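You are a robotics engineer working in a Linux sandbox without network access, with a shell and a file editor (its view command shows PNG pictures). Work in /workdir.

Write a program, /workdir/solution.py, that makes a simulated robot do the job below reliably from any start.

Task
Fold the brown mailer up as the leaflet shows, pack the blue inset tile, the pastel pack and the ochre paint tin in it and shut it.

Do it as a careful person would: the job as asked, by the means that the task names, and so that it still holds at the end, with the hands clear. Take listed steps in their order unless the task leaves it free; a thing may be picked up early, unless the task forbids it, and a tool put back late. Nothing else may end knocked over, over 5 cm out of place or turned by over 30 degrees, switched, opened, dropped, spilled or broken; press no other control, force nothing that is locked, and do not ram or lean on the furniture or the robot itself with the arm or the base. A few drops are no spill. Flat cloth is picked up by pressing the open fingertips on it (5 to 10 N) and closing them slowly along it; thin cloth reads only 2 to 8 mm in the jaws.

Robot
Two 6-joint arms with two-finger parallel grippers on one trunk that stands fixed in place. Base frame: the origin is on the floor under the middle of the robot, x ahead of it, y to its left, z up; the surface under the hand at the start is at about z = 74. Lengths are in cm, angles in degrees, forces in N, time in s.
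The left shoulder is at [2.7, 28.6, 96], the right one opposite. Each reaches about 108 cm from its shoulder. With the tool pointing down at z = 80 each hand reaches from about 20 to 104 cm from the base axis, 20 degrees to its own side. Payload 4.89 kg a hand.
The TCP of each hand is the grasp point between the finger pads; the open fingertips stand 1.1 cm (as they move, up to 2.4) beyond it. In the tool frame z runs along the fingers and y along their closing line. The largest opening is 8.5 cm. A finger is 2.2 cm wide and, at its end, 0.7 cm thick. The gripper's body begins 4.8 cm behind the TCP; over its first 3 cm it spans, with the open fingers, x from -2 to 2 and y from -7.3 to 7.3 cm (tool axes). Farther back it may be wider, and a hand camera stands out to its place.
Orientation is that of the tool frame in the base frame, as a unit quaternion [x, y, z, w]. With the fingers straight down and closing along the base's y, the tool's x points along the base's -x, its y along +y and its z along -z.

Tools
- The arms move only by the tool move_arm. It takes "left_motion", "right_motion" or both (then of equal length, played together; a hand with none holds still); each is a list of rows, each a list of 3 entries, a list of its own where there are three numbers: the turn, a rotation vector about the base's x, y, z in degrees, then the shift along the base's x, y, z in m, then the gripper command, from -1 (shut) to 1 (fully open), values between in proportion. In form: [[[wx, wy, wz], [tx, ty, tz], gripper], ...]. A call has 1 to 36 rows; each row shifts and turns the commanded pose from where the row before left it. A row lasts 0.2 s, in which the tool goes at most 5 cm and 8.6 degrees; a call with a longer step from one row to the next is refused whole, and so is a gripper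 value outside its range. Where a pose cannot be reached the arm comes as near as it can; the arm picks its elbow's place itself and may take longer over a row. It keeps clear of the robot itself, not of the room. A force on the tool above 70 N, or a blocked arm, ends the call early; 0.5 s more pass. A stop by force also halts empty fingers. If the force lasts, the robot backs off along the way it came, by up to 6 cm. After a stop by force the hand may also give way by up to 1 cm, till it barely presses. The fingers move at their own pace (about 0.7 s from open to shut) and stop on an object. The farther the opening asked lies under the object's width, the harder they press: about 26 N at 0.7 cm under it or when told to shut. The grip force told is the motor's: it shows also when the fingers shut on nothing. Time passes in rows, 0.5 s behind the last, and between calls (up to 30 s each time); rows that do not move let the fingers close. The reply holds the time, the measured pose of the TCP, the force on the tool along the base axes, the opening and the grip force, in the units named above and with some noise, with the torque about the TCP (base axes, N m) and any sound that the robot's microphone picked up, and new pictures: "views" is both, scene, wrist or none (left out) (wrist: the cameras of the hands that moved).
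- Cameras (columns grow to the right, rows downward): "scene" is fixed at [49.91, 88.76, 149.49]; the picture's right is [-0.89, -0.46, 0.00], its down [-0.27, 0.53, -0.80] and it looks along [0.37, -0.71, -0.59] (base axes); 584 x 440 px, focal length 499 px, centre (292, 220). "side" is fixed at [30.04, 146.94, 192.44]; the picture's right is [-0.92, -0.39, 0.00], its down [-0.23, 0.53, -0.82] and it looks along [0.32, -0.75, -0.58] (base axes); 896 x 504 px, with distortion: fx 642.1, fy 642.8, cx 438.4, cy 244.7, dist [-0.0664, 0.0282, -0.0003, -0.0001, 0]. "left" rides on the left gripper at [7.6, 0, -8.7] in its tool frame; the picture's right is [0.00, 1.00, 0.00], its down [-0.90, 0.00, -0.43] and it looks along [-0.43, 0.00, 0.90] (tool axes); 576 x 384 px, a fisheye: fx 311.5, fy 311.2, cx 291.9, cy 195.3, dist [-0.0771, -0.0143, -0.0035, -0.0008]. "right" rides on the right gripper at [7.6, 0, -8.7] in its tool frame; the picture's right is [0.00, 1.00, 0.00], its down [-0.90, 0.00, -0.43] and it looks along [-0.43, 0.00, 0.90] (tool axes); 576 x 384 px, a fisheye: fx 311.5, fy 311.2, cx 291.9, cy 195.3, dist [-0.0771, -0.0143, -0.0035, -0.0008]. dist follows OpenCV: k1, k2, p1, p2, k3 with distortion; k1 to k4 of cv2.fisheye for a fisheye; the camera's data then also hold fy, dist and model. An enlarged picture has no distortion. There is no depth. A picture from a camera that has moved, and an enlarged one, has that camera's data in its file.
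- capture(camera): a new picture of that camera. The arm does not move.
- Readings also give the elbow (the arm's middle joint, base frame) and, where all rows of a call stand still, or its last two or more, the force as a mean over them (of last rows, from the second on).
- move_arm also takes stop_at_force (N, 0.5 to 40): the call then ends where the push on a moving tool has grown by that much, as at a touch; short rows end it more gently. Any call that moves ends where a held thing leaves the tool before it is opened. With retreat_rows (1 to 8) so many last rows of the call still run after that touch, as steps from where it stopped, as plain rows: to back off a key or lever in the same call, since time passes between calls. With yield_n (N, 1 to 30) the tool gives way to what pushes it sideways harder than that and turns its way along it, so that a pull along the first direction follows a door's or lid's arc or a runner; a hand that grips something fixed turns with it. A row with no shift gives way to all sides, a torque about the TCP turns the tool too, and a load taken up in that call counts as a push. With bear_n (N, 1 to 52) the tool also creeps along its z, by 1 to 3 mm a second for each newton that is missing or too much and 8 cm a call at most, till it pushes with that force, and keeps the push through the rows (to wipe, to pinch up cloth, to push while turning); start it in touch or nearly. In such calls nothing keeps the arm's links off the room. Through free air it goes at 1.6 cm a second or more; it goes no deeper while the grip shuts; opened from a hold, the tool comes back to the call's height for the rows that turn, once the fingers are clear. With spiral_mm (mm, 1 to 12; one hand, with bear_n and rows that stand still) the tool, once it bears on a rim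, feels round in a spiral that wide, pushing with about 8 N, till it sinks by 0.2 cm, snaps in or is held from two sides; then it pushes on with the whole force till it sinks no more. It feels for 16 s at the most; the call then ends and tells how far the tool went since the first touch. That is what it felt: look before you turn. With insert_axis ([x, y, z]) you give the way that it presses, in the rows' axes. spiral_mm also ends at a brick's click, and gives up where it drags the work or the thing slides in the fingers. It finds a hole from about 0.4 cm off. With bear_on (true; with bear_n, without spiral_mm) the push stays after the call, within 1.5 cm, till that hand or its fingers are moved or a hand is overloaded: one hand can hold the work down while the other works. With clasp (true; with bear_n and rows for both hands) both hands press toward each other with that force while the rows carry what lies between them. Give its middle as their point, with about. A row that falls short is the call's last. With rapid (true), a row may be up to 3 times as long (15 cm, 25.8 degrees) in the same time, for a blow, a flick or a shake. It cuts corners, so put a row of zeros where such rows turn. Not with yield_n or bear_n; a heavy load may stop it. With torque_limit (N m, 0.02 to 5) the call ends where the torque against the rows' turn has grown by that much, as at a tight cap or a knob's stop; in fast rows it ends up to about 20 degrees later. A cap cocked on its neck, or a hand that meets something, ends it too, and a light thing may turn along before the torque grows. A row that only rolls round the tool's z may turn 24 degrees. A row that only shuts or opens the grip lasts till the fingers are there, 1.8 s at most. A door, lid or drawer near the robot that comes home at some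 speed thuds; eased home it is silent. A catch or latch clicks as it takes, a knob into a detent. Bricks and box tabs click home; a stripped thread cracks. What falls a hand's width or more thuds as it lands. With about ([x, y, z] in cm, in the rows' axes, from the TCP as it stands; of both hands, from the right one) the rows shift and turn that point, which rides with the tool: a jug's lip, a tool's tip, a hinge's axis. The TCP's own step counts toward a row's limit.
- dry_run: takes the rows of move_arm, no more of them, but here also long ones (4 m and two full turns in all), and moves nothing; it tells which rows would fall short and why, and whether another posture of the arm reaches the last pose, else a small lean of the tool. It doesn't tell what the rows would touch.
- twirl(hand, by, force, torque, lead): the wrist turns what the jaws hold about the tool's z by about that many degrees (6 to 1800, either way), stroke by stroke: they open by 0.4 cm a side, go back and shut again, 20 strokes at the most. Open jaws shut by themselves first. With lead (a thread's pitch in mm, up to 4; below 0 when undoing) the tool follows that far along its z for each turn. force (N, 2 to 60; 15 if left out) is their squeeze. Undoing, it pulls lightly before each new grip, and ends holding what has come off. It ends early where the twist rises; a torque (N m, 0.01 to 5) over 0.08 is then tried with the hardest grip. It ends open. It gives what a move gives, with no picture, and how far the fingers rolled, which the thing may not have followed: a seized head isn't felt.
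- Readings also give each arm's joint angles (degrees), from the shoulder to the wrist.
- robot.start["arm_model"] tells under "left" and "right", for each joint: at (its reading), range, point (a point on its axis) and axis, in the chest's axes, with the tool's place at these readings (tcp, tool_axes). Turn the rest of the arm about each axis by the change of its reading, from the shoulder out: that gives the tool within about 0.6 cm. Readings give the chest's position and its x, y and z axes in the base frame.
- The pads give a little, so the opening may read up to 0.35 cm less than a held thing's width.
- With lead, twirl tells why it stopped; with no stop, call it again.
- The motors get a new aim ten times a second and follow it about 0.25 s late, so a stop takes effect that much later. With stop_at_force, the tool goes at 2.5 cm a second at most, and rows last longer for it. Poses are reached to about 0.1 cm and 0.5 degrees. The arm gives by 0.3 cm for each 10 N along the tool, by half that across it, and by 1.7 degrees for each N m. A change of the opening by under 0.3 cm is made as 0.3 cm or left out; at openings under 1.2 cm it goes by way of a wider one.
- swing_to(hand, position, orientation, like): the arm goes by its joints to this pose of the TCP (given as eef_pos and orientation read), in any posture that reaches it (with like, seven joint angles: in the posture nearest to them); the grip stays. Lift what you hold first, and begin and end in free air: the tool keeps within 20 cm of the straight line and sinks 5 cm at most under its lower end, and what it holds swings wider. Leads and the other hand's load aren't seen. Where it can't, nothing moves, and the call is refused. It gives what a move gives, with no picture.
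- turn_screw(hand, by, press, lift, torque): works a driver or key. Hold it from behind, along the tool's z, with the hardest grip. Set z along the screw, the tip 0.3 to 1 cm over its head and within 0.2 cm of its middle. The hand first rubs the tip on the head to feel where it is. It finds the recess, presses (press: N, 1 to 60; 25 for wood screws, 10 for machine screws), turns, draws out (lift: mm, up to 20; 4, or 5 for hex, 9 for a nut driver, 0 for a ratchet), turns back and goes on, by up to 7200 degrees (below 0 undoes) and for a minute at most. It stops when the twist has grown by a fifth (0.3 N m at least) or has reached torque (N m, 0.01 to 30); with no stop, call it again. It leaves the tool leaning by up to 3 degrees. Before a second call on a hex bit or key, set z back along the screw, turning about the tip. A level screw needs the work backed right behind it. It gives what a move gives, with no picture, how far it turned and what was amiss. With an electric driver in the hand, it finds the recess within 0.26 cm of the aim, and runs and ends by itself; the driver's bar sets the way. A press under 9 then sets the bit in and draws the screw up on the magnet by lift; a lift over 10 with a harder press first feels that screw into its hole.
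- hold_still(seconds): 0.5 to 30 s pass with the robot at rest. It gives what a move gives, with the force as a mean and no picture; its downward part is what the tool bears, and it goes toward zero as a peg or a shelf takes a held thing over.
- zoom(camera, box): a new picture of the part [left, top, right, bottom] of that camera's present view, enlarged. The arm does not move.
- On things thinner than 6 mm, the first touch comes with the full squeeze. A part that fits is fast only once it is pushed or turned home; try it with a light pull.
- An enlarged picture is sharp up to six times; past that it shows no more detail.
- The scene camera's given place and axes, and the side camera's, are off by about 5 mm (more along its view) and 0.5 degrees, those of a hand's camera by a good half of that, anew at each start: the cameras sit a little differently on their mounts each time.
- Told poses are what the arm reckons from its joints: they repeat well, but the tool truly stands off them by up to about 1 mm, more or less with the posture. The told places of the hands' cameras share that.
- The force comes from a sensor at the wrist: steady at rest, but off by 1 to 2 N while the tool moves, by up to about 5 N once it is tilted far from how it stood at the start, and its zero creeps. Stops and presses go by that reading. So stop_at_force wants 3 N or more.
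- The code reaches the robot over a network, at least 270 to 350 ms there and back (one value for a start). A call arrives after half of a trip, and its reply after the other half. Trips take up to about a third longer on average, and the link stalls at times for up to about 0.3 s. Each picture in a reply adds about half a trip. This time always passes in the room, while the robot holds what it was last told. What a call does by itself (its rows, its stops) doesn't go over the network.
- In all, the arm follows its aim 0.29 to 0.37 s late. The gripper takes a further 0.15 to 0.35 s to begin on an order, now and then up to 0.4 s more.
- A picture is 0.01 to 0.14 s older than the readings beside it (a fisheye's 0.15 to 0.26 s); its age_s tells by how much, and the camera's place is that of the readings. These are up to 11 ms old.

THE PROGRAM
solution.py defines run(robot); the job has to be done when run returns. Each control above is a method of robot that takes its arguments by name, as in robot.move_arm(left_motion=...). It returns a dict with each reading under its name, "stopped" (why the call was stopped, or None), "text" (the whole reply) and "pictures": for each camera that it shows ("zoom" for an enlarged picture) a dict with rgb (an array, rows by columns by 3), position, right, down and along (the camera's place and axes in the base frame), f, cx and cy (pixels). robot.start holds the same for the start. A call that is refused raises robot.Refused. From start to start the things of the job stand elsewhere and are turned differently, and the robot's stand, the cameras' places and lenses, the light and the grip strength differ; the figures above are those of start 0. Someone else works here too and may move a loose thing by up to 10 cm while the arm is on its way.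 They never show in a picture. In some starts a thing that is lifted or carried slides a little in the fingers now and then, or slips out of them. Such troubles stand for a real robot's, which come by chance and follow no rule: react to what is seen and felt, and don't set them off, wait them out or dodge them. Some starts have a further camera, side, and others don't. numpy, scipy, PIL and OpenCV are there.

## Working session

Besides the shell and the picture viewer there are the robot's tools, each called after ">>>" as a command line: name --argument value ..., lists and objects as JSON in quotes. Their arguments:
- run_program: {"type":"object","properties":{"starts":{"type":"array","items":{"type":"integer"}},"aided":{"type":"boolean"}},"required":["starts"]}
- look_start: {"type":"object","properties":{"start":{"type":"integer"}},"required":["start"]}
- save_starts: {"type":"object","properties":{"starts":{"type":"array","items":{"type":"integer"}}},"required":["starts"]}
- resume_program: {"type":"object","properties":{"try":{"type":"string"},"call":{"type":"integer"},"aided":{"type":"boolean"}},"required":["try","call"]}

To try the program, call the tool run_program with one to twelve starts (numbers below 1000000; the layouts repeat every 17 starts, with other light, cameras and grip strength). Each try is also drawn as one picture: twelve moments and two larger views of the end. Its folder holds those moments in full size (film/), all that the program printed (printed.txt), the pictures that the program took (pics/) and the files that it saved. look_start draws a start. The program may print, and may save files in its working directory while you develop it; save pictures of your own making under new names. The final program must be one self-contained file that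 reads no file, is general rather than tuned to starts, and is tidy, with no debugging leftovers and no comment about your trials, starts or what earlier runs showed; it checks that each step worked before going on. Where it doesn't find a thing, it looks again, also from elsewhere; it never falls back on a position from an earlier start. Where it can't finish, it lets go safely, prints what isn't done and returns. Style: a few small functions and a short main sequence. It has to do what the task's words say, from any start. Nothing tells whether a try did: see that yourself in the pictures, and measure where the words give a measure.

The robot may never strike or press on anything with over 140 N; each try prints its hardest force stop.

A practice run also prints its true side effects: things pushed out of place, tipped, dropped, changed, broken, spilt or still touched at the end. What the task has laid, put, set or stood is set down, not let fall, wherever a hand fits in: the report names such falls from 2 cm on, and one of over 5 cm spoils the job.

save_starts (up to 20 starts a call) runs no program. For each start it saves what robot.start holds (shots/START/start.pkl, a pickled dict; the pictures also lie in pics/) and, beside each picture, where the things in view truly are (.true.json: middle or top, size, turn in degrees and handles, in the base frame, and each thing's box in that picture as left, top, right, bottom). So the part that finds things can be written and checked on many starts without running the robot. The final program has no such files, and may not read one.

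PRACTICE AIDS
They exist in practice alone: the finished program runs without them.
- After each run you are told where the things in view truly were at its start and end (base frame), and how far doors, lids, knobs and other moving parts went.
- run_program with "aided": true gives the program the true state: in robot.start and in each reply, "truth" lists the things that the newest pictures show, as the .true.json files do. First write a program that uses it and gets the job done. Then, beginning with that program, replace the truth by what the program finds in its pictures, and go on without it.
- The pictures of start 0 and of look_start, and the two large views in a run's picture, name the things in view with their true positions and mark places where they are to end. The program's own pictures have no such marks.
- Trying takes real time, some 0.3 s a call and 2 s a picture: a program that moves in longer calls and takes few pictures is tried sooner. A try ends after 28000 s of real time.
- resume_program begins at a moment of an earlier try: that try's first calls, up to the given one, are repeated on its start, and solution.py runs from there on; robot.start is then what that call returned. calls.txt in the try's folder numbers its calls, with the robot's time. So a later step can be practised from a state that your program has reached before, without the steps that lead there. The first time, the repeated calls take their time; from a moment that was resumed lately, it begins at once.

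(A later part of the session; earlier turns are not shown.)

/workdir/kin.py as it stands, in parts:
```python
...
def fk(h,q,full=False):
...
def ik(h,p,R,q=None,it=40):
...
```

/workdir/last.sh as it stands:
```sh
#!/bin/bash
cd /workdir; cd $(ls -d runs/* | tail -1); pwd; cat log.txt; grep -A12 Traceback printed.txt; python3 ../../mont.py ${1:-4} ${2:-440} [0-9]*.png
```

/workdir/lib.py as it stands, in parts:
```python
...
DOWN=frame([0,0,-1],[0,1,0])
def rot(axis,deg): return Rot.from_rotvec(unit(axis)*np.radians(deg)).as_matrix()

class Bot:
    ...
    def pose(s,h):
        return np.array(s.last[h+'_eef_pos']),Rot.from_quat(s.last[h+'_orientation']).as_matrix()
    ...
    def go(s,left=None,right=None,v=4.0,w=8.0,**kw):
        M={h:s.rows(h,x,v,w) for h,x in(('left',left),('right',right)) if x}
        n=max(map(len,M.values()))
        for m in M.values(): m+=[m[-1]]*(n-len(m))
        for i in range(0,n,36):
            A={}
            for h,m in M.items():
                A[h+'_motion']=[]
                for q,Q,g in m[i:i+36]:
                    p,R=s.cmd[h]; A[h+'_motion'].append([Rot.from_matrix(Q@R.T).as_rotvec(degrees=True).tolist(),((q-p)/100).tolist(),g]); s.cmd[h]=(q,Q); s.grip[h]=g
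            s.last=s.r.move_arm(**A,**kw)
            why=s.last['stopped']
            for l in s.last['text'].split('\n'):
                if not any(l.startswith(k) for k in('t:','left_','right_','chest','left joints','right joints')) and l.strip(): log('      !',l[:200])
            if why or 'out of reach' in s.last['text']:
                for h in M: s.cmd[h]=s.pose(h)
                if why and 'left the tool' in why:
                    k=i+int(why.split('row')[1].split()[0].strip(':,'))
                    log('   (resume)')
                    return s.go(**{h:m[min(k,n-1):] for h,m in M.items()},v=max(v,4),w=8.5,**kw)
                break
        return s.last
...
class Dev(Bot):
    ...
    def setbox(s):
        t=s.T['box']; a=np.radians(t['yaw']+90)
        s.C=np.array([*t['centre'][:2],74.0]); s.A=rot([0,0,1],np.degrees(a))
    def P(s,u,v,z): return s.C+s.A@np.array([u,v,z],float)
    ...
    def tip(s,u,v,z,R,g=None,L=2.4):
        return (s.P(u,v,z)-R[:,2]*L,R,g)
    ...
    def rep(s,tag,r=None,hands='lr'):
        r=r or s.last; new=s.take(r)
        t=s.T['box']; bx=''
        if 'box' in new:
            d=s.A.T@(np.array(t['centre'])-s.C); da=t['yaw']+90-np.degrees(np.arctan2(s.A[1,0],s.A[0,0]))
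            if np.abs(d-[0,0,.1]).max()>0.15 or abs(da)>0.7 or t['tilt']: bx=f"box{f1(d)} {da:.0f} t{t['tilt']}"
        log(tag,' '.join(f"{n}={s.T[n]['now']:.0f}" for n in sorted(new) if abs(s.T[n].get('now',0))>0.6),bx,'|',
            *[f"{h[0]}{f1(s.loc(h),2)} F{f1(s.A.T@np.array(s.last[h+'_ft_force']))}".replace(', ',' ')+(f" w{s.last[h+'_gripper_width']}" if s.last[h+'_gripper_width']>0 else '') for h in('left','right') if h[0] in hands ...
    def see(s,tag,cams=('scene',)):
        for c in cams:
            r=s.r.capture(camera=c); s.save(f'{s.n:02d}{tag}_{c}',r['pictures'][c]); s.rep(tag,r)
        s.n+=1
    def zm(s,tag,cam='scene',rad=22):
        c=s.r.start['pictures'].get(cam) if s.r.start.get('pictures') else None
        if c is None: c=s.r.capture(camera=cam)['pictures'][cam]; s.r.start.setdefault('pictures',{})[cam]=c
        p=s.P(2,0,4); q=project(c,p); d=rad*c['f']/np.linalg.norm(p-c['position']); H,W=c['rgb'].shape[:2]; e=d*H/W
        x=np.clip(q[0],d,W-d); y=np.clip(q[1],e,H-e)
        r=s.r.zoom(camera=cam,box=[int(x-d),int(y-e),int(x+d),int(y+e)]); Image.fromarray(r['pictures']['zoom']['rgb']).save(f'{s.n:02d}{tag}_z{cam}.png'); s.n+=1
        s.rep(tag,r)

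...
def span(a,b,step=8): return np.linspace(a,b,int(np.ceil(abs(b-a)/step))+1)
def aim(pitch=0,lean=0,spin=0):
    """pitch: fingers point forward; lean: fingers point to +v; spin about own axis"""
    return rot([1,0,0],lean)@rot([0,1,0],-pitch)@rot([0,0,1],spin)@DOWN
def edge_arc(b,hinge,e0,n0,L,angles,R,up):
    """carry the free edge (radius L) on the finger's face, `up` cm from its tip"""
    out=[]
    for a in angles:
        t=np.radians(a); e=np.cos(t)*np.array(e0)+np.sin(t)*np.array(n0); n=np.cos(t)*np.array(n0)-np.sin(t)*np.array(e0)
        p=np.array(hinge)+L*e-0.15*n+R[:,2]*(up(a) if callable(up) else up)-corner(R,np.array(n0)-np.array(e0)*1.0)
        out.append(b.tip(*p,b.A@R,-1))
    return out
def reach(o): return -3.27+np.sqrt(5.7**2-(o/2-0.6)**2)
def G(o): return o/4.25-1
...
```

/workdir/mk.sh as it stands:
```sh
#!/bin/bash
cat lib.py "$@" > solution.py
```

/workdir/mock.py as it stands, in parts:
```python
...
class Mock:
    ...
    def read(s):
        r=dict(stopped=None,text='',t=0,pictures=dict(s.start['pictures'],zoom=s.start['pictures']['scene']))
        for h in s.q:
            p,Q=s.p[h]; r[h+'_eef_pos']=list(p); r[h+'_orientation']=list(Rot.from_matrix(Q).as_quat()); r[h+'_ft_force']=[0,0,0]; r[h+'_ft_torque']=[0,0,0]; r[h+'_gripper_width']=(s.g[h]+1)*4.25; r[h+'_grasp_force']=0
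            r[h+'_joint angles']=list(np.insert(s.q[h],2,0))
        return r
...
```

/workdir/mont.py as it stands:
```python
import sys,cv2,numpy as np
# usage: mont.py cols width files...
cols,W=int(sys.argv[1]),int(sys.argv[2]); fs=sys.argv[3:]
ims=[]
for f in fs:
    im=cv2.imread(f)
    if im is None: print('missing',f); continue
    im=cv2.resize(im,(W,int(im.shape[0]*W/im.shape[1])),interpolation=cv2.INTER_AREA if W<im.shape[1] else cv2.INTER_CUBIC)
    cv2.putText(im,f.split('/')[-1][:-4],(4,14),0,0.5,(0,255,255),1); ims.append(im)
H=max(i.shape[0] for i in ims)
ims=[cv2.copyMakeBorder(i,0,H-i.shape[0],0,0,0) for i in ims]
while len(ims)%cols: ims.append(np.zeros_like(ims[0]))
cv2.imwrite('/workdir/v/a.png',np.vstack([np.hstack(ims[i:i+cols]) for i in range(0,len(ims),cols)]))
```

```bash
cd /workdir && ./last.sh
```

```text
/workdir/runs/017_start10
x F=130 box[1.0, -0.9, 0.1] 2 t0 | l[4.4 1.12 0.47] F[2.2 -0.5 12.3] r[-3.44 -4.95 3.09] F[-1.4 -0.2 4.1]
held F=133 box[0.3, 0.0, 0.1] 0 t0 | l[3.75 1.89 0.47] F[1.9 -0.5 12.3] r[-4.11 -3.94 2.94] F[-1.7 0.2 3.1]
back F=79 box[0.3, 0.0, 0.1] 0 t0 | l[3.75 1.89 0.47] F[1.9 -0.3 12.0] r[-10.67 -3.95 2.51] F[1.0 -0.9 0.2]
held F=132 box[0.3, -0.1, 0.1] 0 t0 | l[3.74 1.9 0.47] F[1.7 -0.6 12.7] r[-4.19 -3.99 2.89] F[-1.4 -0.8 3.3]
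back F=79 box[0.3, -0.1, 0.1] 0 t0 | l[3.74 1.9 0.47] F[1.5 -0.6 12.8] r[-10.63 -3.98 2.54] F[0.5 -1.4 -0.2]
held F=133 box[0.3, -0.1, 0.1] 0 t0 | l[3.73 1.9 0.47] F[1.6 -0.5 12.6] r[-4.16 -3.97 2.85] F[-0.6 -1.2 3.3]
back F=79 box[0.3, -0.1, 0.1] 0 t0 | l[3.73 1.9 0.47] F[1.3 -0.3 13.1] r[-10.69 -4.0 2.49] F[0.9 -1.1 -0.1]
held F=132 box[0.3, -0.1, 0.1] 0 t0 | l[3.72 1.88 0.47] F[1.2 -0.7 12.4] r[-4.17 -3.98 2.85] F[-1.6 -1.2 3.3]
back F=79 box[0.3, -0.1, 0.1] 0 t0 | l[3.72 1.89 0.47] F[0.9 -0.6 12.7] r[-10.66 -3.99 2.51] F[0.7 -1.2 0.3]
held F=133 box[0.3, -0.1, 0.1] 0 t0 | l[3.72 1.88 0.47] F[1.0 -0.5 12.5] r[-4.13 -3.96 2.83] F[-1.4 -1.4 2.8]
back F=79 box[0.3, -0.1, 0.1] 0 t0 | l[3.72 1.89 0.47] F[0.7 -0.3 12.6] r[-10.72 -3.99 2.54] F[0.5 -0.8 -0.1]
back F=79 box[0.3, -0.1, 0.1] 0 t0 | l[3.72 1.89 0.47] F[0.3 -0.5 13.0] r[-10.67 -3.95 2.48] F[0.8 -0.9 0.2]
```

```bash
cd /workdir
cat >> lib.py <<'EOF'
def side_wp(b,s,u,w,z,o,lean=0,pitch=0):
    """inner finger's pad tip at w inward of the side hinge; s=+1 left, -1 right"""
    R=aim(pitch,-s*lean); m=R[:,1]*-s
    p=np.array([u,s*(10.3-w),z])-m*o/2
    return b.tip(*p,b.A@R,G(o),reach(o))
def lift_side(b,s,o):
    out=[]
    for a in span(-10,70,8):
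        l=35*min(1,1-a/70); t=np.radians(a); lr=np.radians(l)
        K=np.array([-13.2*np.cos(t)-.15*np.sin(t),.15+13.2*np.sin(t)-.15*np.cos(t)])
        K=K+2*np.array([np.sin(lr),-np.cos(lr)])-1.25*np.array([np.cos(lr),np.sin(lr)])
        out.append(side_wp(b,s,-4.4*np.clip((70-a)/40,0,1),*K,o,l))
    return out
EOF
cat > t.py <<'EOF'
def run(robot):
    b=Dev(robot); b.see('x',['scene']); b.setbox()
    s=-1;o=6.3
    way=lift_side(b,s,o)
    b.go(right=[b.tip(-9,-18,9,b.A@aim(20,0)),side_wp(b,s,-4.4,-16,5,o,35),side_wp(b,s,-4.4,-16,-3.5,o,35),way[0]])
    b.go(right=way[:5],v=1.5); b.zm('l1')
    b.go(right=way[5:],v=1.5); b.zm('l2')
    for w,z,oo in [(-1,10.8,o),(1.05,10.6,o),(3.1,9.2,o),(4.2,7.1,o),(4.2,5.2,o),(4.2,4.5,5.4),(4.0,3.5,4.5),(3.2,3,3.6),(2.4,2.8,2.7),(1.6,2.6,1.8),(0.8,2.5,0.9)]:
        b.go(right=[side_wp(b,s,0,w,z,oo)],v=0.7); b.zm(f'w{w}z{z}',rad=16)
    b.go(right=[side_wp(b,s,0,2,2.5,3.4)]*4+[side_wp(b,s,0,2,12,3.4)]); b.zm('end',rad=16)
EOF
./mk.sh t.py; python3 mock.py 10
```

```text
call 1 line [166, 41] {'right table': (-1.3, (15, 'palm'))}
call 2 line [167, 41] {'right table': (-1.3, (0, 'palm'))}
```

>>> resume_program --try "runs/016_start10" --call 51 --aided true

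```text
start 10: the program ran to its end; ended at 158 s after 31 calls; force stops 2, the hardest at 96 N; side effects: order box is still touched; picture: runs/018_start10/film.png
truly, at the start (base frame, cm): brown mailer middle [69.8, -6.6, 74.1], turned -85.0 degrees; blue inset tile middle [67.7, 30.1, 74.8], turned -88.0 degrees; brown mailer inside top [70.2, -6.6, 74.3], turned -85.0 degrees; pastel pack middle [71.6, -40.9, 74.8], turned -16.0 degrees; ochre paint tin middle [91.8, -38.0, 74.8], turned -88.0 degrees; brown mailer left inner wall middle [67.9, 13.7, 74.1], turned to 0.0 degrees (shut 90.0, open 0.0); brown mailer left front ear middle [59.2, 5.3, 74.1], turned to -0.0 degrees (shut 90.0, open 0.0); brown mailer left wall top middle [68.2, 10.3, 74.1], turned to 0.0 degrees (shut 90.0, open 0.0); brown mailer left outer wall middle [68.5, 6.8, 74.1], turned to 0.0 degrees (shut 90.0, open 0.0); brown mailer right inner wall middle [71.6, -27.0, 74.1], turned to 0.0 degrees (shut 90.0, open 0.0); brown mailer left back ear middle [78.0, 7.0, 74.1], turned to 0.0 degrees (shut 90.0, open 0.0); brown mailer right wall top middle [71.3, -23.6, 74.1], turned to 0.0 degrees (shut 90.0, open 0.0); brown mailer right front ear middle [61.5, -20.3, 74.1], turned to -0.0 degrees (shut 90.0, open 0.0); brown mailer front wall middle [60.3, -7.5, 74.1], turned to 0.0 degrees (shut 90.0, open 0.0); brown mailer right outer wall middle [71.0, -20.1, 74.1], turned to 0.0 degrees (shut 90.0, open 0.0); brown mailer right back ear middle [80.3, -18.6, 74.1], turned to 0.0 degrees (shut 90.0, open 0.0)
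truly, at the end (base frame, cm): brown mailer middle [62.0, -5.0, 74.1], turned -88.0 degrees; blue inset tile middle [67.7, 30.1, 74.8], turned -88.0 degrees; brown mailer inside top [62.4, -4.9, 74.3], turned -88.0 degrees; pastel pack middle [71.6, -40.9, 74.8], turned -16.0 degrees; ochre paint tin middle [91.8, -38.0, 74.8], turned -88.0 degrees; brown mailer back wall middle [71.6, -4.6, 74.1], turned to 0.0 degrees (shut 90.0, open 0.0); brown mailer left outer wall middle [61.6, 8.5, 74.2], turned to 0.2 degrees (shut 90.0, open 0.0); brown mailer left back ear middle [71.0, 8.2, 74.2], turned to 0.0 degrees (shut 90.0, open 0.0); brown mailer right front ear middle [57.1, -15.5, 78.2], turned to 82.4 degrees (shut 90.0, open 0.0); brown mailer front wall middle [54.1, -5.2, 76.9], turned to 61.3 degrees (shut 90.0, open 0.0); brown mailer left wall top middle [61.4, 12.0, 74.2], turned to -0.0 degrees (shut 90.0, open 0.0); brown mailer right outer wall middle [62.5, -18.5, 74.2], turned to 0.1 degrees (shut 90.0, open 0.0); brown mailer left front ear middle [53.7, 7.6, 76.8], turned to -0.0 degrees (shut 90.0, open 0.0); brown mailer right wall top middle [62.6, -21.9, 74.2], turned to -0.0 degrees (shut 90.0, open 0.0); brown mailer lid middle [81.0, -4.3, 74.1], turned to -0.0 degrees (shut 90.0, open 0.0); brown mailer right back ear middle [71.9, -17.5, 74.2], turned to 0.0 degrees (shut 90.0, open 0.0)
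truly, parts that move: brown mailer left inner wall turns from 90 (shut) to 0 (open) degrees: 0 at the start, 0 to 0 on the way, -0 at the end; brown mailer left front ear turns from 90 (shut) to 0 (open) degrees: -0 at the start, -0 to -0 on the way, -0 at the end; brown mailer left wall top turns from 90 (shut) to 0 (open) degrees: 0 at the start, 0 to 0 on the way, -0 at the end; brown mailer left outer wall turns from 90 (shut) to 0 (open) degrees: 0 at the start, 0 to 0.3 on the way, 0.2 at the end; brown mailer right inner wall turns from 90 (shut) to 0 (open) degrees: 0 at the start, 0 to 0 on the way, -0 at the end; brown mailer left back ear turns from 90 (shut) to 0 (open) degrees: 0 at the start, 0 to 0 on the way, 0 at the end; brown mailer right wall top turns from 90 (shut) to 0 (open) degrees: 0 at the start, 0 to 0 on the way, -0 at the end; brown mailer right front ear turns from 90 (shut) to 0 (open) degrees: -0 at the start, -0 to 154.6 on the way, 82.4 at the end
```

```bash
cd /workdir && ./last.sh 5 330
```

```text
/workdir/runs/018_start10
x F=61 eFR=82 box[1.0, -0.9, 0.1] 2 t0 | l[4.37 1.12 0.47] F[1.1 0.0 12.6] r[-7.25 -15.25 3.19] F[0.8 -0.6 0.2]
      ! stops so far: 1, the hardest at 70 N
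      ! stopped in row 12 (right hand): the force on the tool passed its limit at 70 N (the readings are from after the stop); the commanded pose is now the measured one
      ! stops so far: 2, the hardest at 96 N
      ! stopped in row 5 (right hand): the force on the tool passed its limit at 96 N (the readings are from after the stop); the commanded pose is now the measured one
l1 F=61 eFR=82  | l[3.5 1.96 0.6] F[-1.4 -1.0 2.6] r[-4.05 -28.89 -0.64] F[-4.1 3.9 8.3] w6.97
      ! stops so far: 2, the hardest at 96 N
l2 F=61 eFR=82  | l[3.52 1.95 0.59] F[-0.5 -0.5 2.4] r[0.04 -19.45 9.92] F[-0.0 -0.3 0.0] w6.32
      ! stops so far: 2, the hardest at 96 N
w-1z10.8 F=61 eFR=82  | l[3.52 1.95 0.59] F[-0.2 -0.6 2.7] r[0.09 -14.58 10.16] F[0.6 -0.6 0.3] w6.32
      ! stops so far: 2, the hardest at 96 N
w1.05z10.6 F=61 eFR=82  | l[3.52 1.95 0.59] F[-0.7 -0.3 2.7] r[0.1 -12.54 9.94] F[0.2 -0.0 -0.1] w6.32
      ! stops so far: 2, the hardest at 96 N
w3.1z9.2 F=61 eFR=82  | l[3.52 1.95 0.59] F[-0.5 -0.1 2.9] r[0.05 -10.5 8.6] F[0.1 -0.6 0.2] w6.32
      ! stops so far: 2, the hardest at 96 N
w4.2z7.1 F=61 eFR=82  | l[3.52 1.94 0.59] F[-0.6 -0.9 2.8] r[0.05 -9.42 6.43] F[-0.2 0.0 0.8] w6.32
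      ! stops so far: 2, the hardest at 96 N
w4.2z5.2 F=61 eFR=82  | l[3.52 1.94 0.59] F[-0.4 -0.4 2.5] r[0.09 -9.42 4.54] F[0.1 -0.4 0.2] w6.32
      ! stops so far: 2, the hardest at 96 N
w4.2z4.5 F=61 eFR=82  | l[3.52 1.94 0.59] F[-0.3 -0.5 2.7] r[0.09 -8.99 4.02] F[-0.3 -0.5 0.0] w5.43
      ! stops so far: 2, the hardest at 96 N
w4.0z3.5 F=61 eFR=82  | l[3.54 1.92 0.58] F[-0.3 -0.3 2.6] r[0.11 -8.72 3.19] F[-0.3 -0.3 0.1] w4.51
      ! stops so far: 2, the hardest at 96 N
w3.2z3 F=61 eFR=82  | l[3.54 1.92 0.58] F[-0.2 -0.5 2.5] r[0.06 -9.07 2.87] F[0.4 -0.6 0.6] w3.65
      ! stops so far: 2, the hardest at 96 N
w2.4z2.8 F=61 eFR=82  | l[3.54 1.92 0.58] F[-0.2 -0.6 2.7] r[0.12 -9.44 2.76] F[0.1 -0.1 0.5] w2.73
      ! stops so far: 2, the hardest at 96 N
w1.6z2.6 F=61 eFR=82  | l[3.54 1.92 0.58] F[-0.4 -0.5 2.7] r[0.06 -9.73 2.54] F[0.4 -0.8 0.4] w1.84
      ! stops so far: 2, the hardest at 96 N
w0.8z2.5 F=61 eFR=82  | l[3.54 1.92 0.58] F[-0.5 -0.6 2.6] r[0.09 -10.12 2.47] F[0.2 -0.3 -0.1] w0.89
      ! stops so far: 2, the hardest at 96 N
end F=61 eFR=82  | l[3.54 1.92 0.58] F[-0.1 -0.3 2.5] r[0.08 -10.13 11.9] F[-0.1 -0.3 -0.1] w3.35
```

View /workdir/v/a.png

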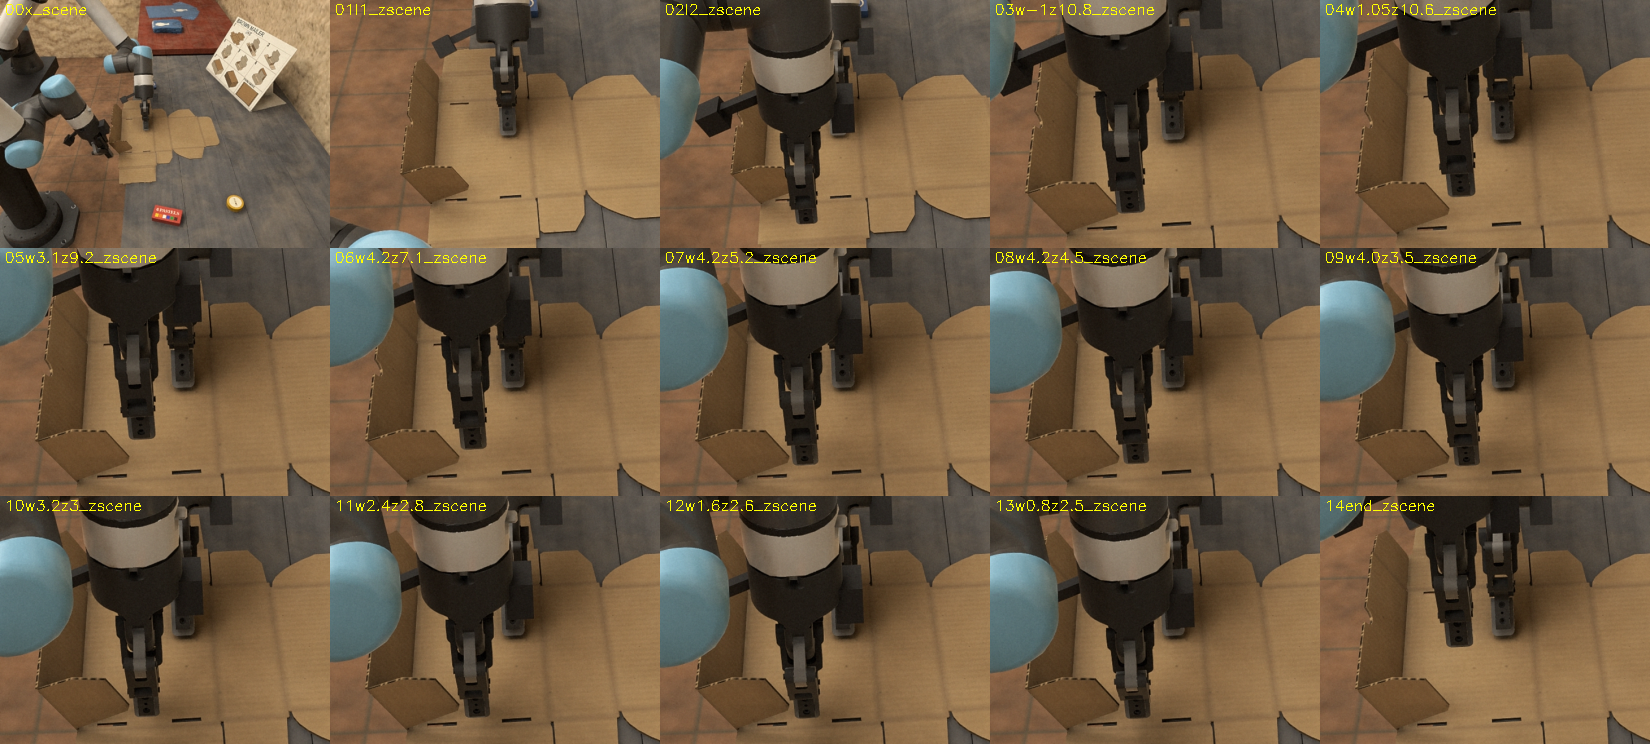

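```bash
cd /workdir && python3 - <<'EOF'
s=open('lib.py').read()
s=s.replace("""            if why or 'out of reach' in s.last['text']:
""","""            if why and 'passed its limit' in why: raise RuntimeError(why)
            if why or 'out of reach' in s.last['text']:
""")
open('lib.py','w').write(s)
EOF
cat > t.py <<'EOF'
def run(robot):
    b=Dev(robot); b.see('x',['scene']); b.setbox()
    s=-1;o=6.3; R=aim(35,0)
    way=[b.tip(-4.9,s*(10.3+11*np.cos(t)+1.0*np.sin(t)),11*np.sin(t)-1.3,b.A@R,-1) for t in np.radians(span(-8,70))]
    b.go(right=[b.tip(-9,-21,3,b.A@R),b.tip(-8,-21,-3,b.A@R),way[0]])
    b.go(right=way[:5],v=1.5); b.zm('l1')
    b.go(right=way[5:],v=1.5); b.zm('l2')
    b.go(right=[b.tip(-4.9,-24,6,b.A@R),side_wp(b,s,0,-15,8,o,15),side_wp(b,s,0,-14,4,o,15)]); b.zm('l3')
    b.go(right=[side_wp(b,s,0,-12,5,o,15),side_wp(b,s,0,-9,8,o,10),side_wp(b,s,0,-5.7,10.4,o,0)],v=1.5); b.zm('l4')
    for w,z,oo in [(-1,10.8,o),(1.05,10.6,o),(3.1,9.2,o),(4.2,7.1,o),(4.2,5.2,o),(4.2,4.5,5.4),(4.0,3.5,4.5),(3.2,3,3.6),(2.4,2.8,2.7),(1.6,2.6,1.8),(0.8,2.5,0.9)]:
        b.go(right=[side_wp(b,s,0,w,z,oo)],v=0.7); b.zm(f'w{w}z{z}',rad=16)
    b.go(right=[side_wp(b,s,0,2,2.5,3.4)]*4+[side_wp(b,s,0,2,12,3.4)]); b.zm('end',rad=16)
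EOF
./mk.sh t.py; cat > mock2.py <<'EOF'
import sys,os,json,re,numpy as np,pickle
from mock import *
def at(C,yaw,left=None,right=None,n=10):
    m=Mock(n)
    for t in m.start['truth']:
        if t['name']=='brown mailer': t['centre']=[*C,74.1]; t['yaw']=yaw-90
    for h,x in(('left',left),('right',right)):
        if x is not None:
            q,e=ik(h,np.array(x[0],float),x[1],it=200); m.q[h]=q; m.p[h]=fk(h,q); m.g[h]=-1
    m.start.update({k:v for k,v in m.read().items() if k!='pictures'})
    return m
def go(m):
    os.makedirs('/tmp/m',exist_ok=True); sys.path.insert(0,'/workdir'); os.chdir('/tmp/m')
    import solution; solution.run(m)
EOF
python3 -c "
from mock2 import *
go(at((62,-4.9),2,([65.4,-1.5,76.5],aim(0,-35)),([53,-19,79],aim(20,0))))"
```

```text
(no output)
```

>>> resume_program --try "runs/016_start10" --call 51 --aided true

```text
start 10: the program ran to its end; ended at 163 s after 35 calls; force stops 0; side effects: order box is still touched; picture: runs/019_start10/film.png
truly, at the start (base frame, cm): brown mailer middle [69.8, -6.6, 74.1], turned -85.0 degrees; blue inset tile middle [67.7, 30.1, 74.8], turned -88.0 degrees; brown mailer inside top [70.2, -6.6, 74.3], turned -85.0 degrees; pastel pack middle [71.6, -40.9, 74.8], turned -16.0 degrees; ochre paint tin middle [91.8, -38.0, 74.8], turned -88.0 degrees; brown mailer left inner wall middle [67.9, 13.7, 74.1], turned to 0.0 degrees (shut 90.0, open 0.0); brown mailer left front ear middle [59.2, 5.3, 74.1], turned to -0.0 degrees (shut 90.0, open 0.0); brown mailer left wall top middle [68.2, 10.3, 74.1], turned to 0.0 degrees (shut 90.0, open 0.0); brown mailer left outer wall middle [68.5, 6.8, 74.1], turned to 0.0 degrees (shut 90.0, open 0.0); brown mailer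 right inner wall middle [71.6, -27.0, 74.1], turned to 0.0 degrees (shut 90.0, open 0.0); brown mailer left back ear middle [78.0, 7.0, 74.1], turned to 0.0 degrees (shut 90.0, open 0.0); brown mailer right wall top middle [71.3, -23.6, 74.1], turned to 0.0 degrees (shut 90.0, open 0.0); brown mailer right front ear middle [61.5, -20.3, 74.1], turned to -0.0 degrees (shut 90.0, open 0.0); brown mailer front wall middle [60.3, -7.5, 74.1], turned to 0.0 degrees (shut 90.0, open 0.0); brown mailer right outer wall middle [71.0, -20.1, 74.1], turned to 0.0 degrees (shut 90.0, open 0.0); brown mailer right back ear middle [80.3, -18.6, 74.1], turned to 0.0 degrees (shut 90.0, open 0.0)
truly, at the end (base frame, cm): brown mailer middle [62.1, -5.1, 74.1], turned -86.0 degrees; blue inset tile middle [67.7, 30.1, 74.8], turned -88.0 degrees; brown mailer inside top [62.5, -5.1, 74.3], turned -86.0 degrees; pastel pack middle [71.6, -40.9, 74.8], turned -16.0 degrees; ochre paint tin middle [91.8, -38.0, 74.8], turned -88.0 degrees; brown mailer back wall middle [71.6, -4.5, 74.2], turned to 0.0 degrees (shut 90.0, open 0.0); brown mailer right wall top middle [62.8, -15.7, 80.1], turned to 148.2 degrees (shut 90.0, open 0.0); brown mailer left outer wall middle [61.2, 8.4, 74.2], turned to 0.2 degrees (shut 90.0, open 0.0); brown mailer right outer wall middle [62.8, -15.6, 77.3], turned to 85.4 degrees (shut 90.0, open 0.0); brown mailer right inner wall middle [62.7, -13.8, 77.2], turned to 4.5 degrees (shut 90.0, open 0.0); brown mailer left back ear middle [70.7, 8.4, 74.2], turned to 0.0 degrees (shut 90.0, open 0.0); brown mailer front wall middle [53.8, -5.6, 76.6], turned to 52.6 degrees (shut 90.0, open 0.0); brown mailer right front ear middle [55.0, -12.8, 77.1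], turned to 163.1 degrees (shut 90.0, open 0.0); brown mailer left wall top middle [61.0, 11.9, 74.2], turned to -0.0 degrees (shut 90.0, open 0.0); brown mailer left front ear middle [53.1, 7.2, 76.5], turned to -0.0 degrees (shut 90.0, open 0.0); brown mailer lid middle [81.0, -3.9, 74.2], turned to -0.0 degrees (shut 90.0, open 0.0)
truly, parts that move: brown mailer left inner wall turns from 90 (shut) to 0 (open) degrees: 0 at the start, 0 to 0 on the way, 0 at the end; brown mailer left front ear turns from 90 (shut) to 0 (open) degrees: -0 at the start, -0 to -0 on the way, -0 at the end; brown mailer left wall top turns from 90 (shut) to 0 (open) degrees: 0 at the start, 0 to 0 on the way, -0 at the end; brown mailer left outer wall turns from 90 (shut) to 0 (open) degrees: 0 at the start, 0 to 0.2 on the way, 0.2 at the end; brown mailer right inner wall turns from 90 (shut) to 0 (open) degrees: 0 at the start, -10.3 to 11.9 on the way, 4.5 at the end; brown mailer left back ear turns from 90 (shut) to 0 (open) degrees: 0 at the start, 0 to 0 on the way, 0 at the end; brown mailer right wall top turns from 90 (shut) to 0 (open) degrees: 0 at the start, 0 to 159.1 on the way, 148.2 at the end; brown mailer right front ear turns from 90 (shut) to 0 (open) degrees: -0 at the start, -0 to 171.3 on the way, 163.1 at the end
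```

```bash
cd /workdir && ./last.sh 6 300
```

```text
/workdir/runs/019_start10
x F=61 eFR=82 box[1.0, -0.9, 0.1] 2 t0 | l[4.37 1.12 0.47] F[1.1 0.0 12.6] r[-7.25 -15.25 3.19] F[0.8 -0.6 0.2]
l1 F=61 eFR=82 iR=5 oR=26 tR=6 box[0.1, -0.1, 0.1] 1 t0 | l[3.5 1.9 0.47] F[3.1 -0.1 12.2] r[-4.91 -20.76 3.01] F[-0.5 -1.2 -1.8]
l2 F=61 eFR=82 iR=4 oR=70 tR=5 box[0.2, -0.1, 0.1] 2 t0 | l[3.53 1.9 0.48] F[3.9 -0.5 12.1] r[-4.91 -15.07 9.07] F[0.7 -2.4 -0.1]
l3 F=61 eFR=82 iR=1 oR=33 tR=1 box[0.1, -0.1, 0.1] 2 t0 | l[3.51 1.9 0.48] F[3.7 -0.6 12.4] r[-0.01 -27.16 2.73] F[0.1 0.2 0.1] w6.32
l4 F=61 eFR=82 iR=4 oR=67 tR=5 box[0.1, -0.1, 0.1] 2 t0 | l[3.5 1.9 0.48] F[3.9 -1.1 12.1] r[0.02 -19.18 9.96] F[-0.0 -1.3 -0.1] w6.29
w-1z10.8 F=61 eFR=89 iR=5 oR=88 tR=5 box[0.1, -0.1, 0.1] 2 t0 | l[3.5 1.9 0.48] F[3.1 -0.6 12.2] r[0.03 -14.46 10.3] F[0.2 -1.5 0.5] w6.29
w1.05z10.6 F=61 eFR=106 iR=5 oR=98 tR=6 box[0.1, -0.1, 0.1] 2 t0 | l[3.49 1.9 0.48] F[3.2 -0.6 12.2] r[-0.0 -12.47 10.16] F[0.1 -2.0 0.1] w6.29
w3.1z9.2 F=60 eFR=129 iR=11 oR=106 tR=13 box[0.1, -0.1, 0.1] 2 t0 | l[3.49 1.9 0.48] F[2.8 -0.1 12.4] r[-0.0 -10.39 8.77] F[0.0 -1.5 2.5] w6.32
w4.2z7.1 F=56 eFR=154 iR=12 oR=115 tR=21 box[0.1, -0.1, 0.1] 2 t0 | l[3.48 1.9 0.48] F[3.1 -0.6 12.2] r[0.09 -9.27 6.83] F[0.2 -0.8 5.5] w6.37
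w4.2z5.2 F=52 eFR=152 iR=10 oR=116 tR=70 box[0.1, -0.1, 0.1] 2 t0 | l[3.48 1.9 0.48] F[2.7 -0.5 12.6] r[0.11 -9.19 4.97] F[-0.5 2.1 5.7] w6.37
w4.2z4.5 F=50 eFR=157 iR=7 oR=119 tR=91 box[0.1, -0.1, 0.1] 2 t0 | l[3.48 1.9 0.48] F[2.4 -0.3 12.6] r[0.11 -8.76 4.42] F[1.5 1.1 5.7] w5.51
w4.0z3.5 F=50 eFR=166 iR=2 oR=119 tR=106 box[0.1, -0.1, 0.1] 2 t0 | l[3.47 1.9 0.48] F[3.1 -0.9 12.0] r[0.15 -8.37 4.09] F[-0.3 3.3 15.5] w4.59
w3.2z3 F=50 eFR=168 iR=-7 oR=118 tR=118 box[0.1, -0.1, 0.1] 2 t0 | l[3.46 1.89 0.48] F[3.1 -1.5 11.5] r[0.17 -8.3 4.17] F[-1.8 13.8 24.9] w3.83
w2.4z2.8 F=51 eFR=171 iR=-10 oR=111 tR=131 box[0.1, -0.2, 0.1] 2 t0 | l[3.44 1.87 0.48] F[3.7 -2.1 11.0] r[0.21 -8.62 4.42] F[-5.6 14.9 33.7] w3.0
w1.6z2.6 F=52 eFR=166 oR=92 tR=146 box[0.1, -0.2, 0.1] 2 t0 | l[3.42 1.86 0.48] F[2.6 -2.1 11.8] r[0.25 -9.5 3.76] F[-0.5 1.8 22.5] w2.0
w0.8z2.5 F=52 eFR=164 iR=-9 oR=88 tR=159 box[0.1, -0.2, 0.1] 2 t0 | l[3.42 1.86 0.48] F[2.7 -1.5 11.6] r[0.25 -9.85 3.73] F[-3.0 0.5 25.6] w1.76
end F=53 eFR=163 iR=4 oR=86 tR=148 box[0.1, -0.2, 0.1] 2 t0 | l[3.42 1.86 0.48] F[1.7 -0.9 12.6] r[-0.03 -10.09 12.02] F[0.2 -0.2 -0.1] w3.43
```

View /workdir/v/a.png

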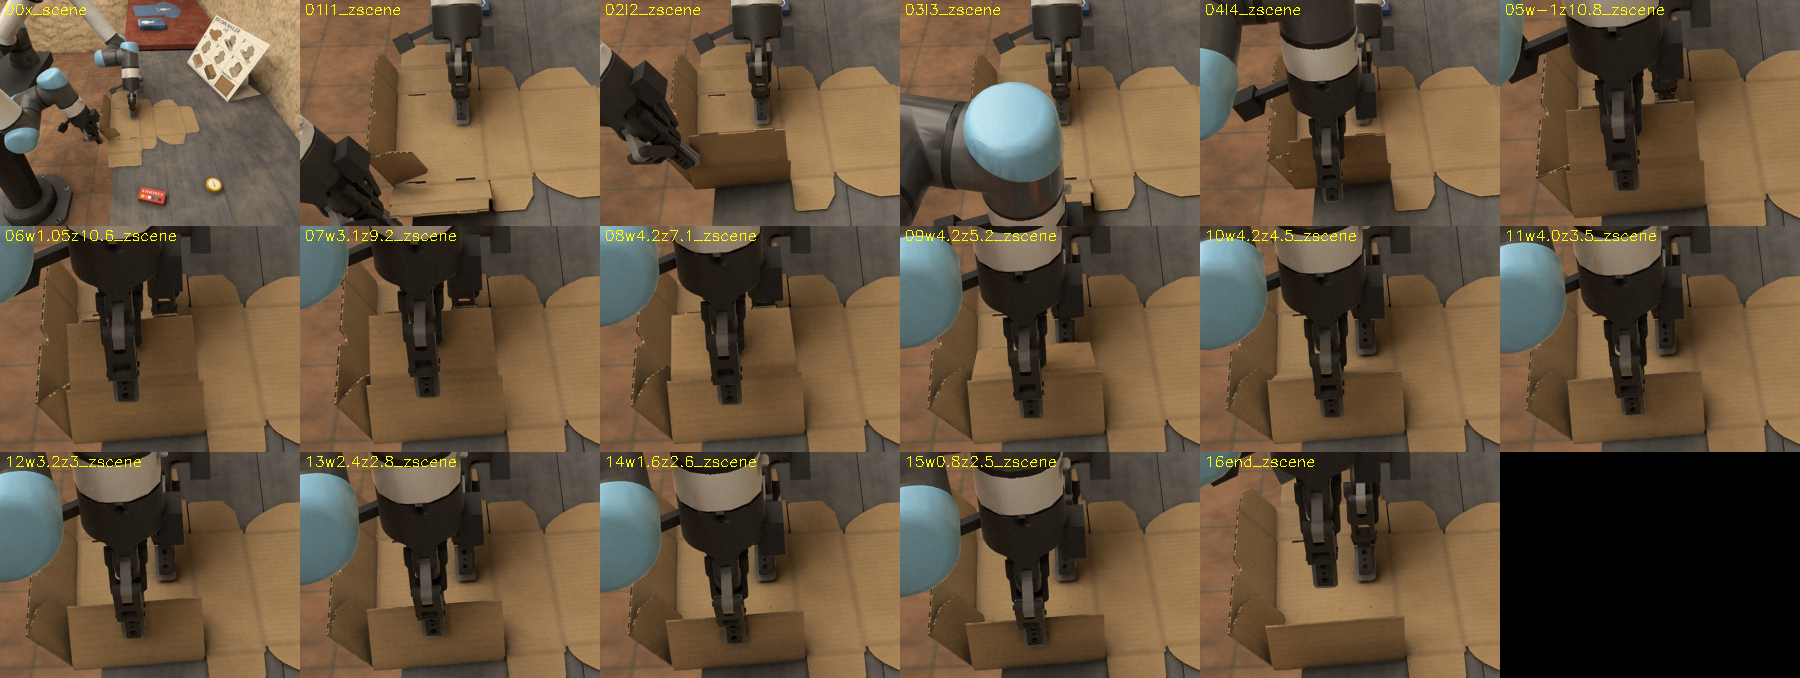

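```bash
cd /workdir
cat > f.py <<'EOF'
HAND={1:'left',-1:'right'}
def lean(s,pitch=0,inward=0,spin=0): return aim(pitch,-s*inward,s*spin)
def W(b,u,v,z,R,o=0): return b.tip(u,v,z,b.A@R,G(o),reach(o))
def mv(b,s,way,**kw): return b.go(**{HAND[s]:way},**kw)
def low(R): return 0.3+1.1*abs(R[2,0])+0.65*abs(R[2,1])
def press(b,s,u,v,R,o=0,over=0.75):
    mv(b,s,[W(b,u,v,low(R)+0.5,R,o)]); mv(b,s,[W(b,u,v,low(R)-over,R,o)],v=0.4)
def drag(b,goal):
    for i in range(4):
        b.see('x',['scene']); b.setbox()
        yaw=np.degrees(np.arctan2(b.A[1,0],b.A[0,0])); d=np.array([*goal,74])-b.C
        if np.linalg.norm(d)<0.7 and abs(yaw)<2: return
        b.go(**{HAND[s]:[(b.P(0,s*14,z)+[0,0,2.4],DOWN,-1) for z in(6,0.6)] for s in(1,-1)})
        b.go(**{HAND[s]:[(None,None)]*3 for s in(1,-1)},bear_n=5); b.rep('bear')
        for h in b.cmd: b.cmd[h]=b.pose(h)
        b.go(**{HAND[s]:[(b.cmd[HAND[s]][0]+d*k+(rot([0,0,1],-yaw*k)-np.eye(3))@b.A@[0,s*14,0],DOWN) for k in np.linspace(0,1,6)[1:]] for s in(1,-1)},v=1.5,bear_n=5); b.rep('drag')
        for h in b.cmd: b.cmd[h]=b.pose(h)
        b.go(**{h:[(b.cmd[h][0]+[0,0,6],None)] for h in b.cmd})
def prebend(b):
    R=aim(33); V=aim(0)
    b.go(left=[W(b,10,3,6,V)],right=[W(b,-16,-4,6,R),W(b,-16,-4,-2.5,R)])
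    press(b,1,10,3,V)
    way=edge_arc(b,[6.4,-4,.15],[-1,0,0],[0,0,1],19.1,span(-3.5,52,5),R,2.0)
    mv(b,-1,way,v=2); b.r.hold_still(seconds=2); b.zm('pre')
    mv(b,-1,way[:3:-1]+[W(b,-17,-8,6,R),W(b,-10,-24,16,V)],v=3)
    R=aim(50); o=7
    way=[W(b,6.4-11.4*np.cos(t),0,11.4*np.sin(t)+low(R),R,o) for t in np.radians(span(42,3))]
    mv(b,1,[W(b,10,3,10,V),W(b,2,1,13,aim(25),o)]+way[:1]); b.zm('rest')
    mv(b,1,way,v=1.5); press(b,1,-5,0,R,o); b.zm('flip'); b.setbox()
def back_wall(b,top=142):
    R=lean(-1,0,58,90)
    def at(a):
        k=np.clip((a-100)/28,0,1); r=14.5-5.5*k; t=np.radians(a)
        e=np.array([np.cos(t),0,np.sin(t)]); m=np.array([np.sin(t),0,-np.cos(t)])
        off=1.35+1.3*max(0,np.cos(t))-0.2*max(0,-np.cos(t))
        return W(b,*(np.array([6.4,-12.3+3*k,.15])+r*e+off*m),R)
    way=[at(a) for a in span(20,top,6)]
    mv(b,-1,[W(b,14,-22,12,R),W(b,21,-19,4,R),way[0]])
    for i,j in((0,8),(8,14),(14,19),(19,99)):
        mv(b,-1,way[i:j],v=2); b.zm('B')
    b.r.hold_still(seconds=7); b.zm('held')
    mv(b,-1,way[:7:-1]+[W(b,15,-22,13,R)],v=2); b.zm('B')
EOF
cat > t.py <<'EOF'
def run(robot):
    b=Dev(robot); drag(b,(67,-4)); prebend(b); back_wall(b)
EOF
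./mk.sh f.py t.py; python3 -c "
from mock2 import *
print(lim('left').tolist(),lim('right').tolist())
print(aim(0,58,-90).round(2))
go(at((67,-4),0))
go(at((69.8,-6.6),5))" 2>&1 | cut -c1-250
```

```text
[[-170.0, 170.0], [-95.0, 112.0], [2.0, 164.0], [-66.0, 273.0], [-170.0, 170.0], [-175.0, 175.0]] [[-170.0, 170.0], [-95.0, 112.0], [2.0, 164.0], [-66.0, 273.0], [-170.0, 170.0], [-175.0, 175.0]]
[[-0.    1.    0.  ]
 [ 0.53  0.    0.85]
 [ 0.85  0.   -0.53]]
```

>>> run_program --starts '[10]' --aided true

```text
start 10: the program ran to its end; ended at 77 s after 37 calls; force stops 0; side effects: order box is still touched; picture: runs/020_start10/film.png
truly, at the start (base frame, cm): brown mailer middle [69.8, -6.6, 74.1], turned -85.0 degrees; blue inset tile middle [67.7, 30.1, 74.8], turned -88.0 degrees; brown mailer inside top [70.2, -6.6, 74.3], turned -85.0 degrees; pastel pack middle [71.6, -40.9, 74.8], turned -16.0 degrees; ochre paint tin middle [91.8, -38.0, 74.8], turned -88.0 degrees; brown mailer left inner wall middle [67.9, 13.7, 74.1], turned to 0.0 degrees (shut 90.0, open 0.0); brown mailer left front ear middle [59.2, 5.3, 74.1], turned to -0.0 degrees (shut 90.0, open 0.0); brown mailer left wall top middle [68.2, 10.3, 74.1], turned to 0.0 degrees (shut 90.0, open 0.0); brown mailer left outer wall middle [68.5, 6.8, 74.1], turned to 0.0 degrees (shut 90.0, open 0.0); brown mailer right inner wall middle [71.6, -27.0, 74.1], turned to 0.0 degrees (shut 90.0, open 0.0); brown mailer left back ear middle [78.0, 7.0, 74.1], turned to 0.0 degrees (shut 90.0, open 0.0); brown mailer right wall top middle [71.3, -23.6, 74.1], turned to 0.0 degrees (shut 90.0, open 0.0); brown mailer right front ear middle [61.5, -20.3, 74.1],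 turned to -0.0 degrees (shut 90.0, open 0.0); brown mailer front wall middle [60.3, -7.5, 74.1], turned to 0.0 degrees (shut 90.0, open 0.0); brown mailer right outer wall middle [71.0, -20.1, 74.1], turned to 0.0 degrees (shut 90.0, open 0.0); brown mailer right back ear middle [80.3, -18.6, 74.1], turned to 0.0 degrees (shut 90.0, open 0.0)
truly, at the end (base frame, cm): brown mailer middle [67.4, -4.3, 74.2], turned -89.0 degrees; blue inset tile middle [67.7, 30.1, 74.8], turned -88.0 degrees; brown mailer inside top [67.8, -4.3, 74.3], turned -89.0 degrees; pastel pack middle [71.6, -40.9, 74.8], turned -16.0 degrees; ochre paint tin middle [91.8, -38.0, 74.8], turned -88.0 degrees; brown mailer front wall middle [57.9, -4.5, 74.2], turned to 1.2 degrees (shut 90.0, open 0.0); brown mailer left front ear middle [57.8, 8.4, 74.2], turned to 0.1 degrees (shut 90.0, open 0.0); brown mailer back wall middle [74.3, -4.2, 77.3], turned to 80.4 degrees (shut 90.0, open 0.0); brown mailer right front ear middle [58.2, -17.3, 74.2], turned to 0.1 degrees (shut 90.0, open 0.0); brown mailer right lid wing middle [75.9, -15.7, 86.7], turned to 1.5 degrees (shut 90.0, open 0.0); brown mailer left outer wall middle [67.2, 9.2, 74.2], turned to 0.1 degrees (shut 90.0, open 0.0); brown mailer right outer wall middle [67.7, -17.8, 74.2], turned to 0.2 degrees (shut 90.0, open 0.0); brown mailer right back ear middle [74.6, -17.0, 77.1], turned to -1.1 degrees (shut 90.0, open 0.0); brown mailer left wall top middle [67.1, 12.7, 74.2], turned to 0.2 degrees (shut 90.0, open 0.0); brown mailer lid middle [75.8, -4.2, 86.5], turned to 1.3 degrees (shut 90.0, open 0.0); brown mailer right wall top middle [67.7, -21.3, 74.2], turned to 0.2 degrees (shut 90.0, open 0.0)
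truly, parts that move: brown mailer left inner wall turns from 90 (shut) to 0 (open) degrees: 0 at the start, 0 to 0 on the way, -0 at the end; brown mailer left front ear turns from 90 (shut) to 0 (open) degrees: -0 at the start, -0 to 0.1 on the way, 0.1 at the end; brown mailer left wall top turns from 90 (shut) to 0 (open) degrees: 0 at the start, 0 to 0.3 on the way, 0.2 at the end; brown mailer left outer wall turns from 90 (shut) to 0 (open) degrees: 0 at the start, 0 to 1.5 on the way, 0.1 at the end; brown mailer right inner wall turns from 90 (shut) to 0 (open) degrees: 0 at the start, 0 to 0 on the way, -0 at the end; brown mailer left back ear turns from 90 (shut) to 0 (open) degrees: 0 at the start, 0 to 0.1 on the way, 0.1 at the end; brown mailer right wall top turns from 90 (shut) to 0 (open) degrees: 0 at the start, 0 to 0.3 on the way, 0.2 at the end; brown mailer right front ear turns from 90 (shut) to 0 (open) degrees: -0 at the start, -0 to 0.1 on the way, 0.1 at the end
```

```bash
cd /workdir && ./last.sh 5 330
```

```text
/workdir/runs/020_start10
x  box[8.8, -2.6, 0.1] 5 t0 | l[-2.7 20.46 24.4] F[0.0 0.0 0.0] w8.53 r[1.23 -33.84 28.12] F[0.0 0.0 0.0] w8.53
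bear   | l[-0.05 13.99 0.35] F[-1.6 0.5 6.7] r[0.02 -14.03 0.32] F[-1.2 -0.7 6.4]
drag  box[-1.6, 1.9, 0.1] -3 t0 | l[-1.35 16.7 0.36] F[0.8 -3.9 4.8] r[-3.69 -11.14 0.33] F[1.4 -1.8 5.1]
x  box[-1.6, 1.9, 0.2] -3 t0 | l[-1.44 16.77 6.09] F[0.5 -0.0 0.1] r[-3.79 -11.13 6.13] F[0.1 -0.5 0.2]
bear   | l[-0.01 14.08 0.35] F[-0.7 -0.3 4.7] r[-0.12 -13.97 0.31] F[-1.3 -0.5 6.5]
drag  box[-0.6, 0.7, 0.1] -1 t0 | l[-0.43 14.88 0.33] F[0.2 -3.1 5.8] r[-1.45 -13.09 0.32] F[1.7 -1.8 5.4]
x  box[-0.7, 0.7, 0.2] -1 t0 | l[-0.58 14.98 6.04] F[-0.8 -0.7 -0.6] r[-1.57 -13.03 6.05] F[0.2 -0.8 -0.1]
pre B=49 F=5 box[2.4, -0.1, 5.0] 0 t49 | l[10.02 3.04 0.35] F[-2.8 1.3 18.6] r[-5.48 -4.0 12.64] F[-0.1 -1.7 -1.2]
rest B=20 F=1 oL=1 oR=1 box[0.6, -0.1, 2.4] 0 t21 | l[-1.54 0.16 8.04] F[-0.3 -1.0 -1.6] w7.05 r[-10.01 -23.93 15.73] F[-0.2 -0.4 0.3]
flip B=20 F=1  | l[-4.48 0.02 0.58] F[-2.3 1.5 17.1] w7.32 r[-10.04 -23.92 15.75] F[0.3 -0.2 -0.4]
B B=45 F=6 LID=6 oL=1 oR=1 wR=11 box[0.0, 0.0, 0.9] 0 t6 | l[-4.67 0.16 0.72] F[-5.1 0.1 20.9] w6.97 r[15.16 -12.32 11.64] F[1.5 0.7 -1.9]
B B=80 F=10 LID=7 oL=2 oR=1 wR=10 box[-0.1, 0.0, 1.2] 0 t9 | l[-4.67 0.16 0.71] F[-4.7 0.1 20.8] w6.97 r[6.27 -12.24 14.56] F[2.1 2.6 -0.9]
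B B=122 F=1 LID=6 wR=8  | l[-4.64 0.18 0.66] F[-3.5 -0.2 19.7] w6.91 r[1.83 -9.59 8.74] F[0.9 1.7 1.4]
B B=139 F=1 LID=5 eBR=-9 wR=6  | l[-4.63 0.18 0.66] F[-3.9 0.2 19.2] w6.97 r[0.14 -9.29 6.63] F[6.2 1.9 2.8]
held B=140 F=1 LID=5 eBR=-10 wR=6  | l[-4.63 0.18 0.66] F[-3.9 0.2 19.2] w6.97 r[0.14 -9.29 6.63] F[6.2 1.9 2.8]
B B=80 F=1 LID=1 eBR=-1 wR=2  | l[-4.65 0.17 0.66] F[-3.8 0.3 19.5] w6.91 r[14.94 -21.95 12.86] F[0.4 2.7 -0.4]
```

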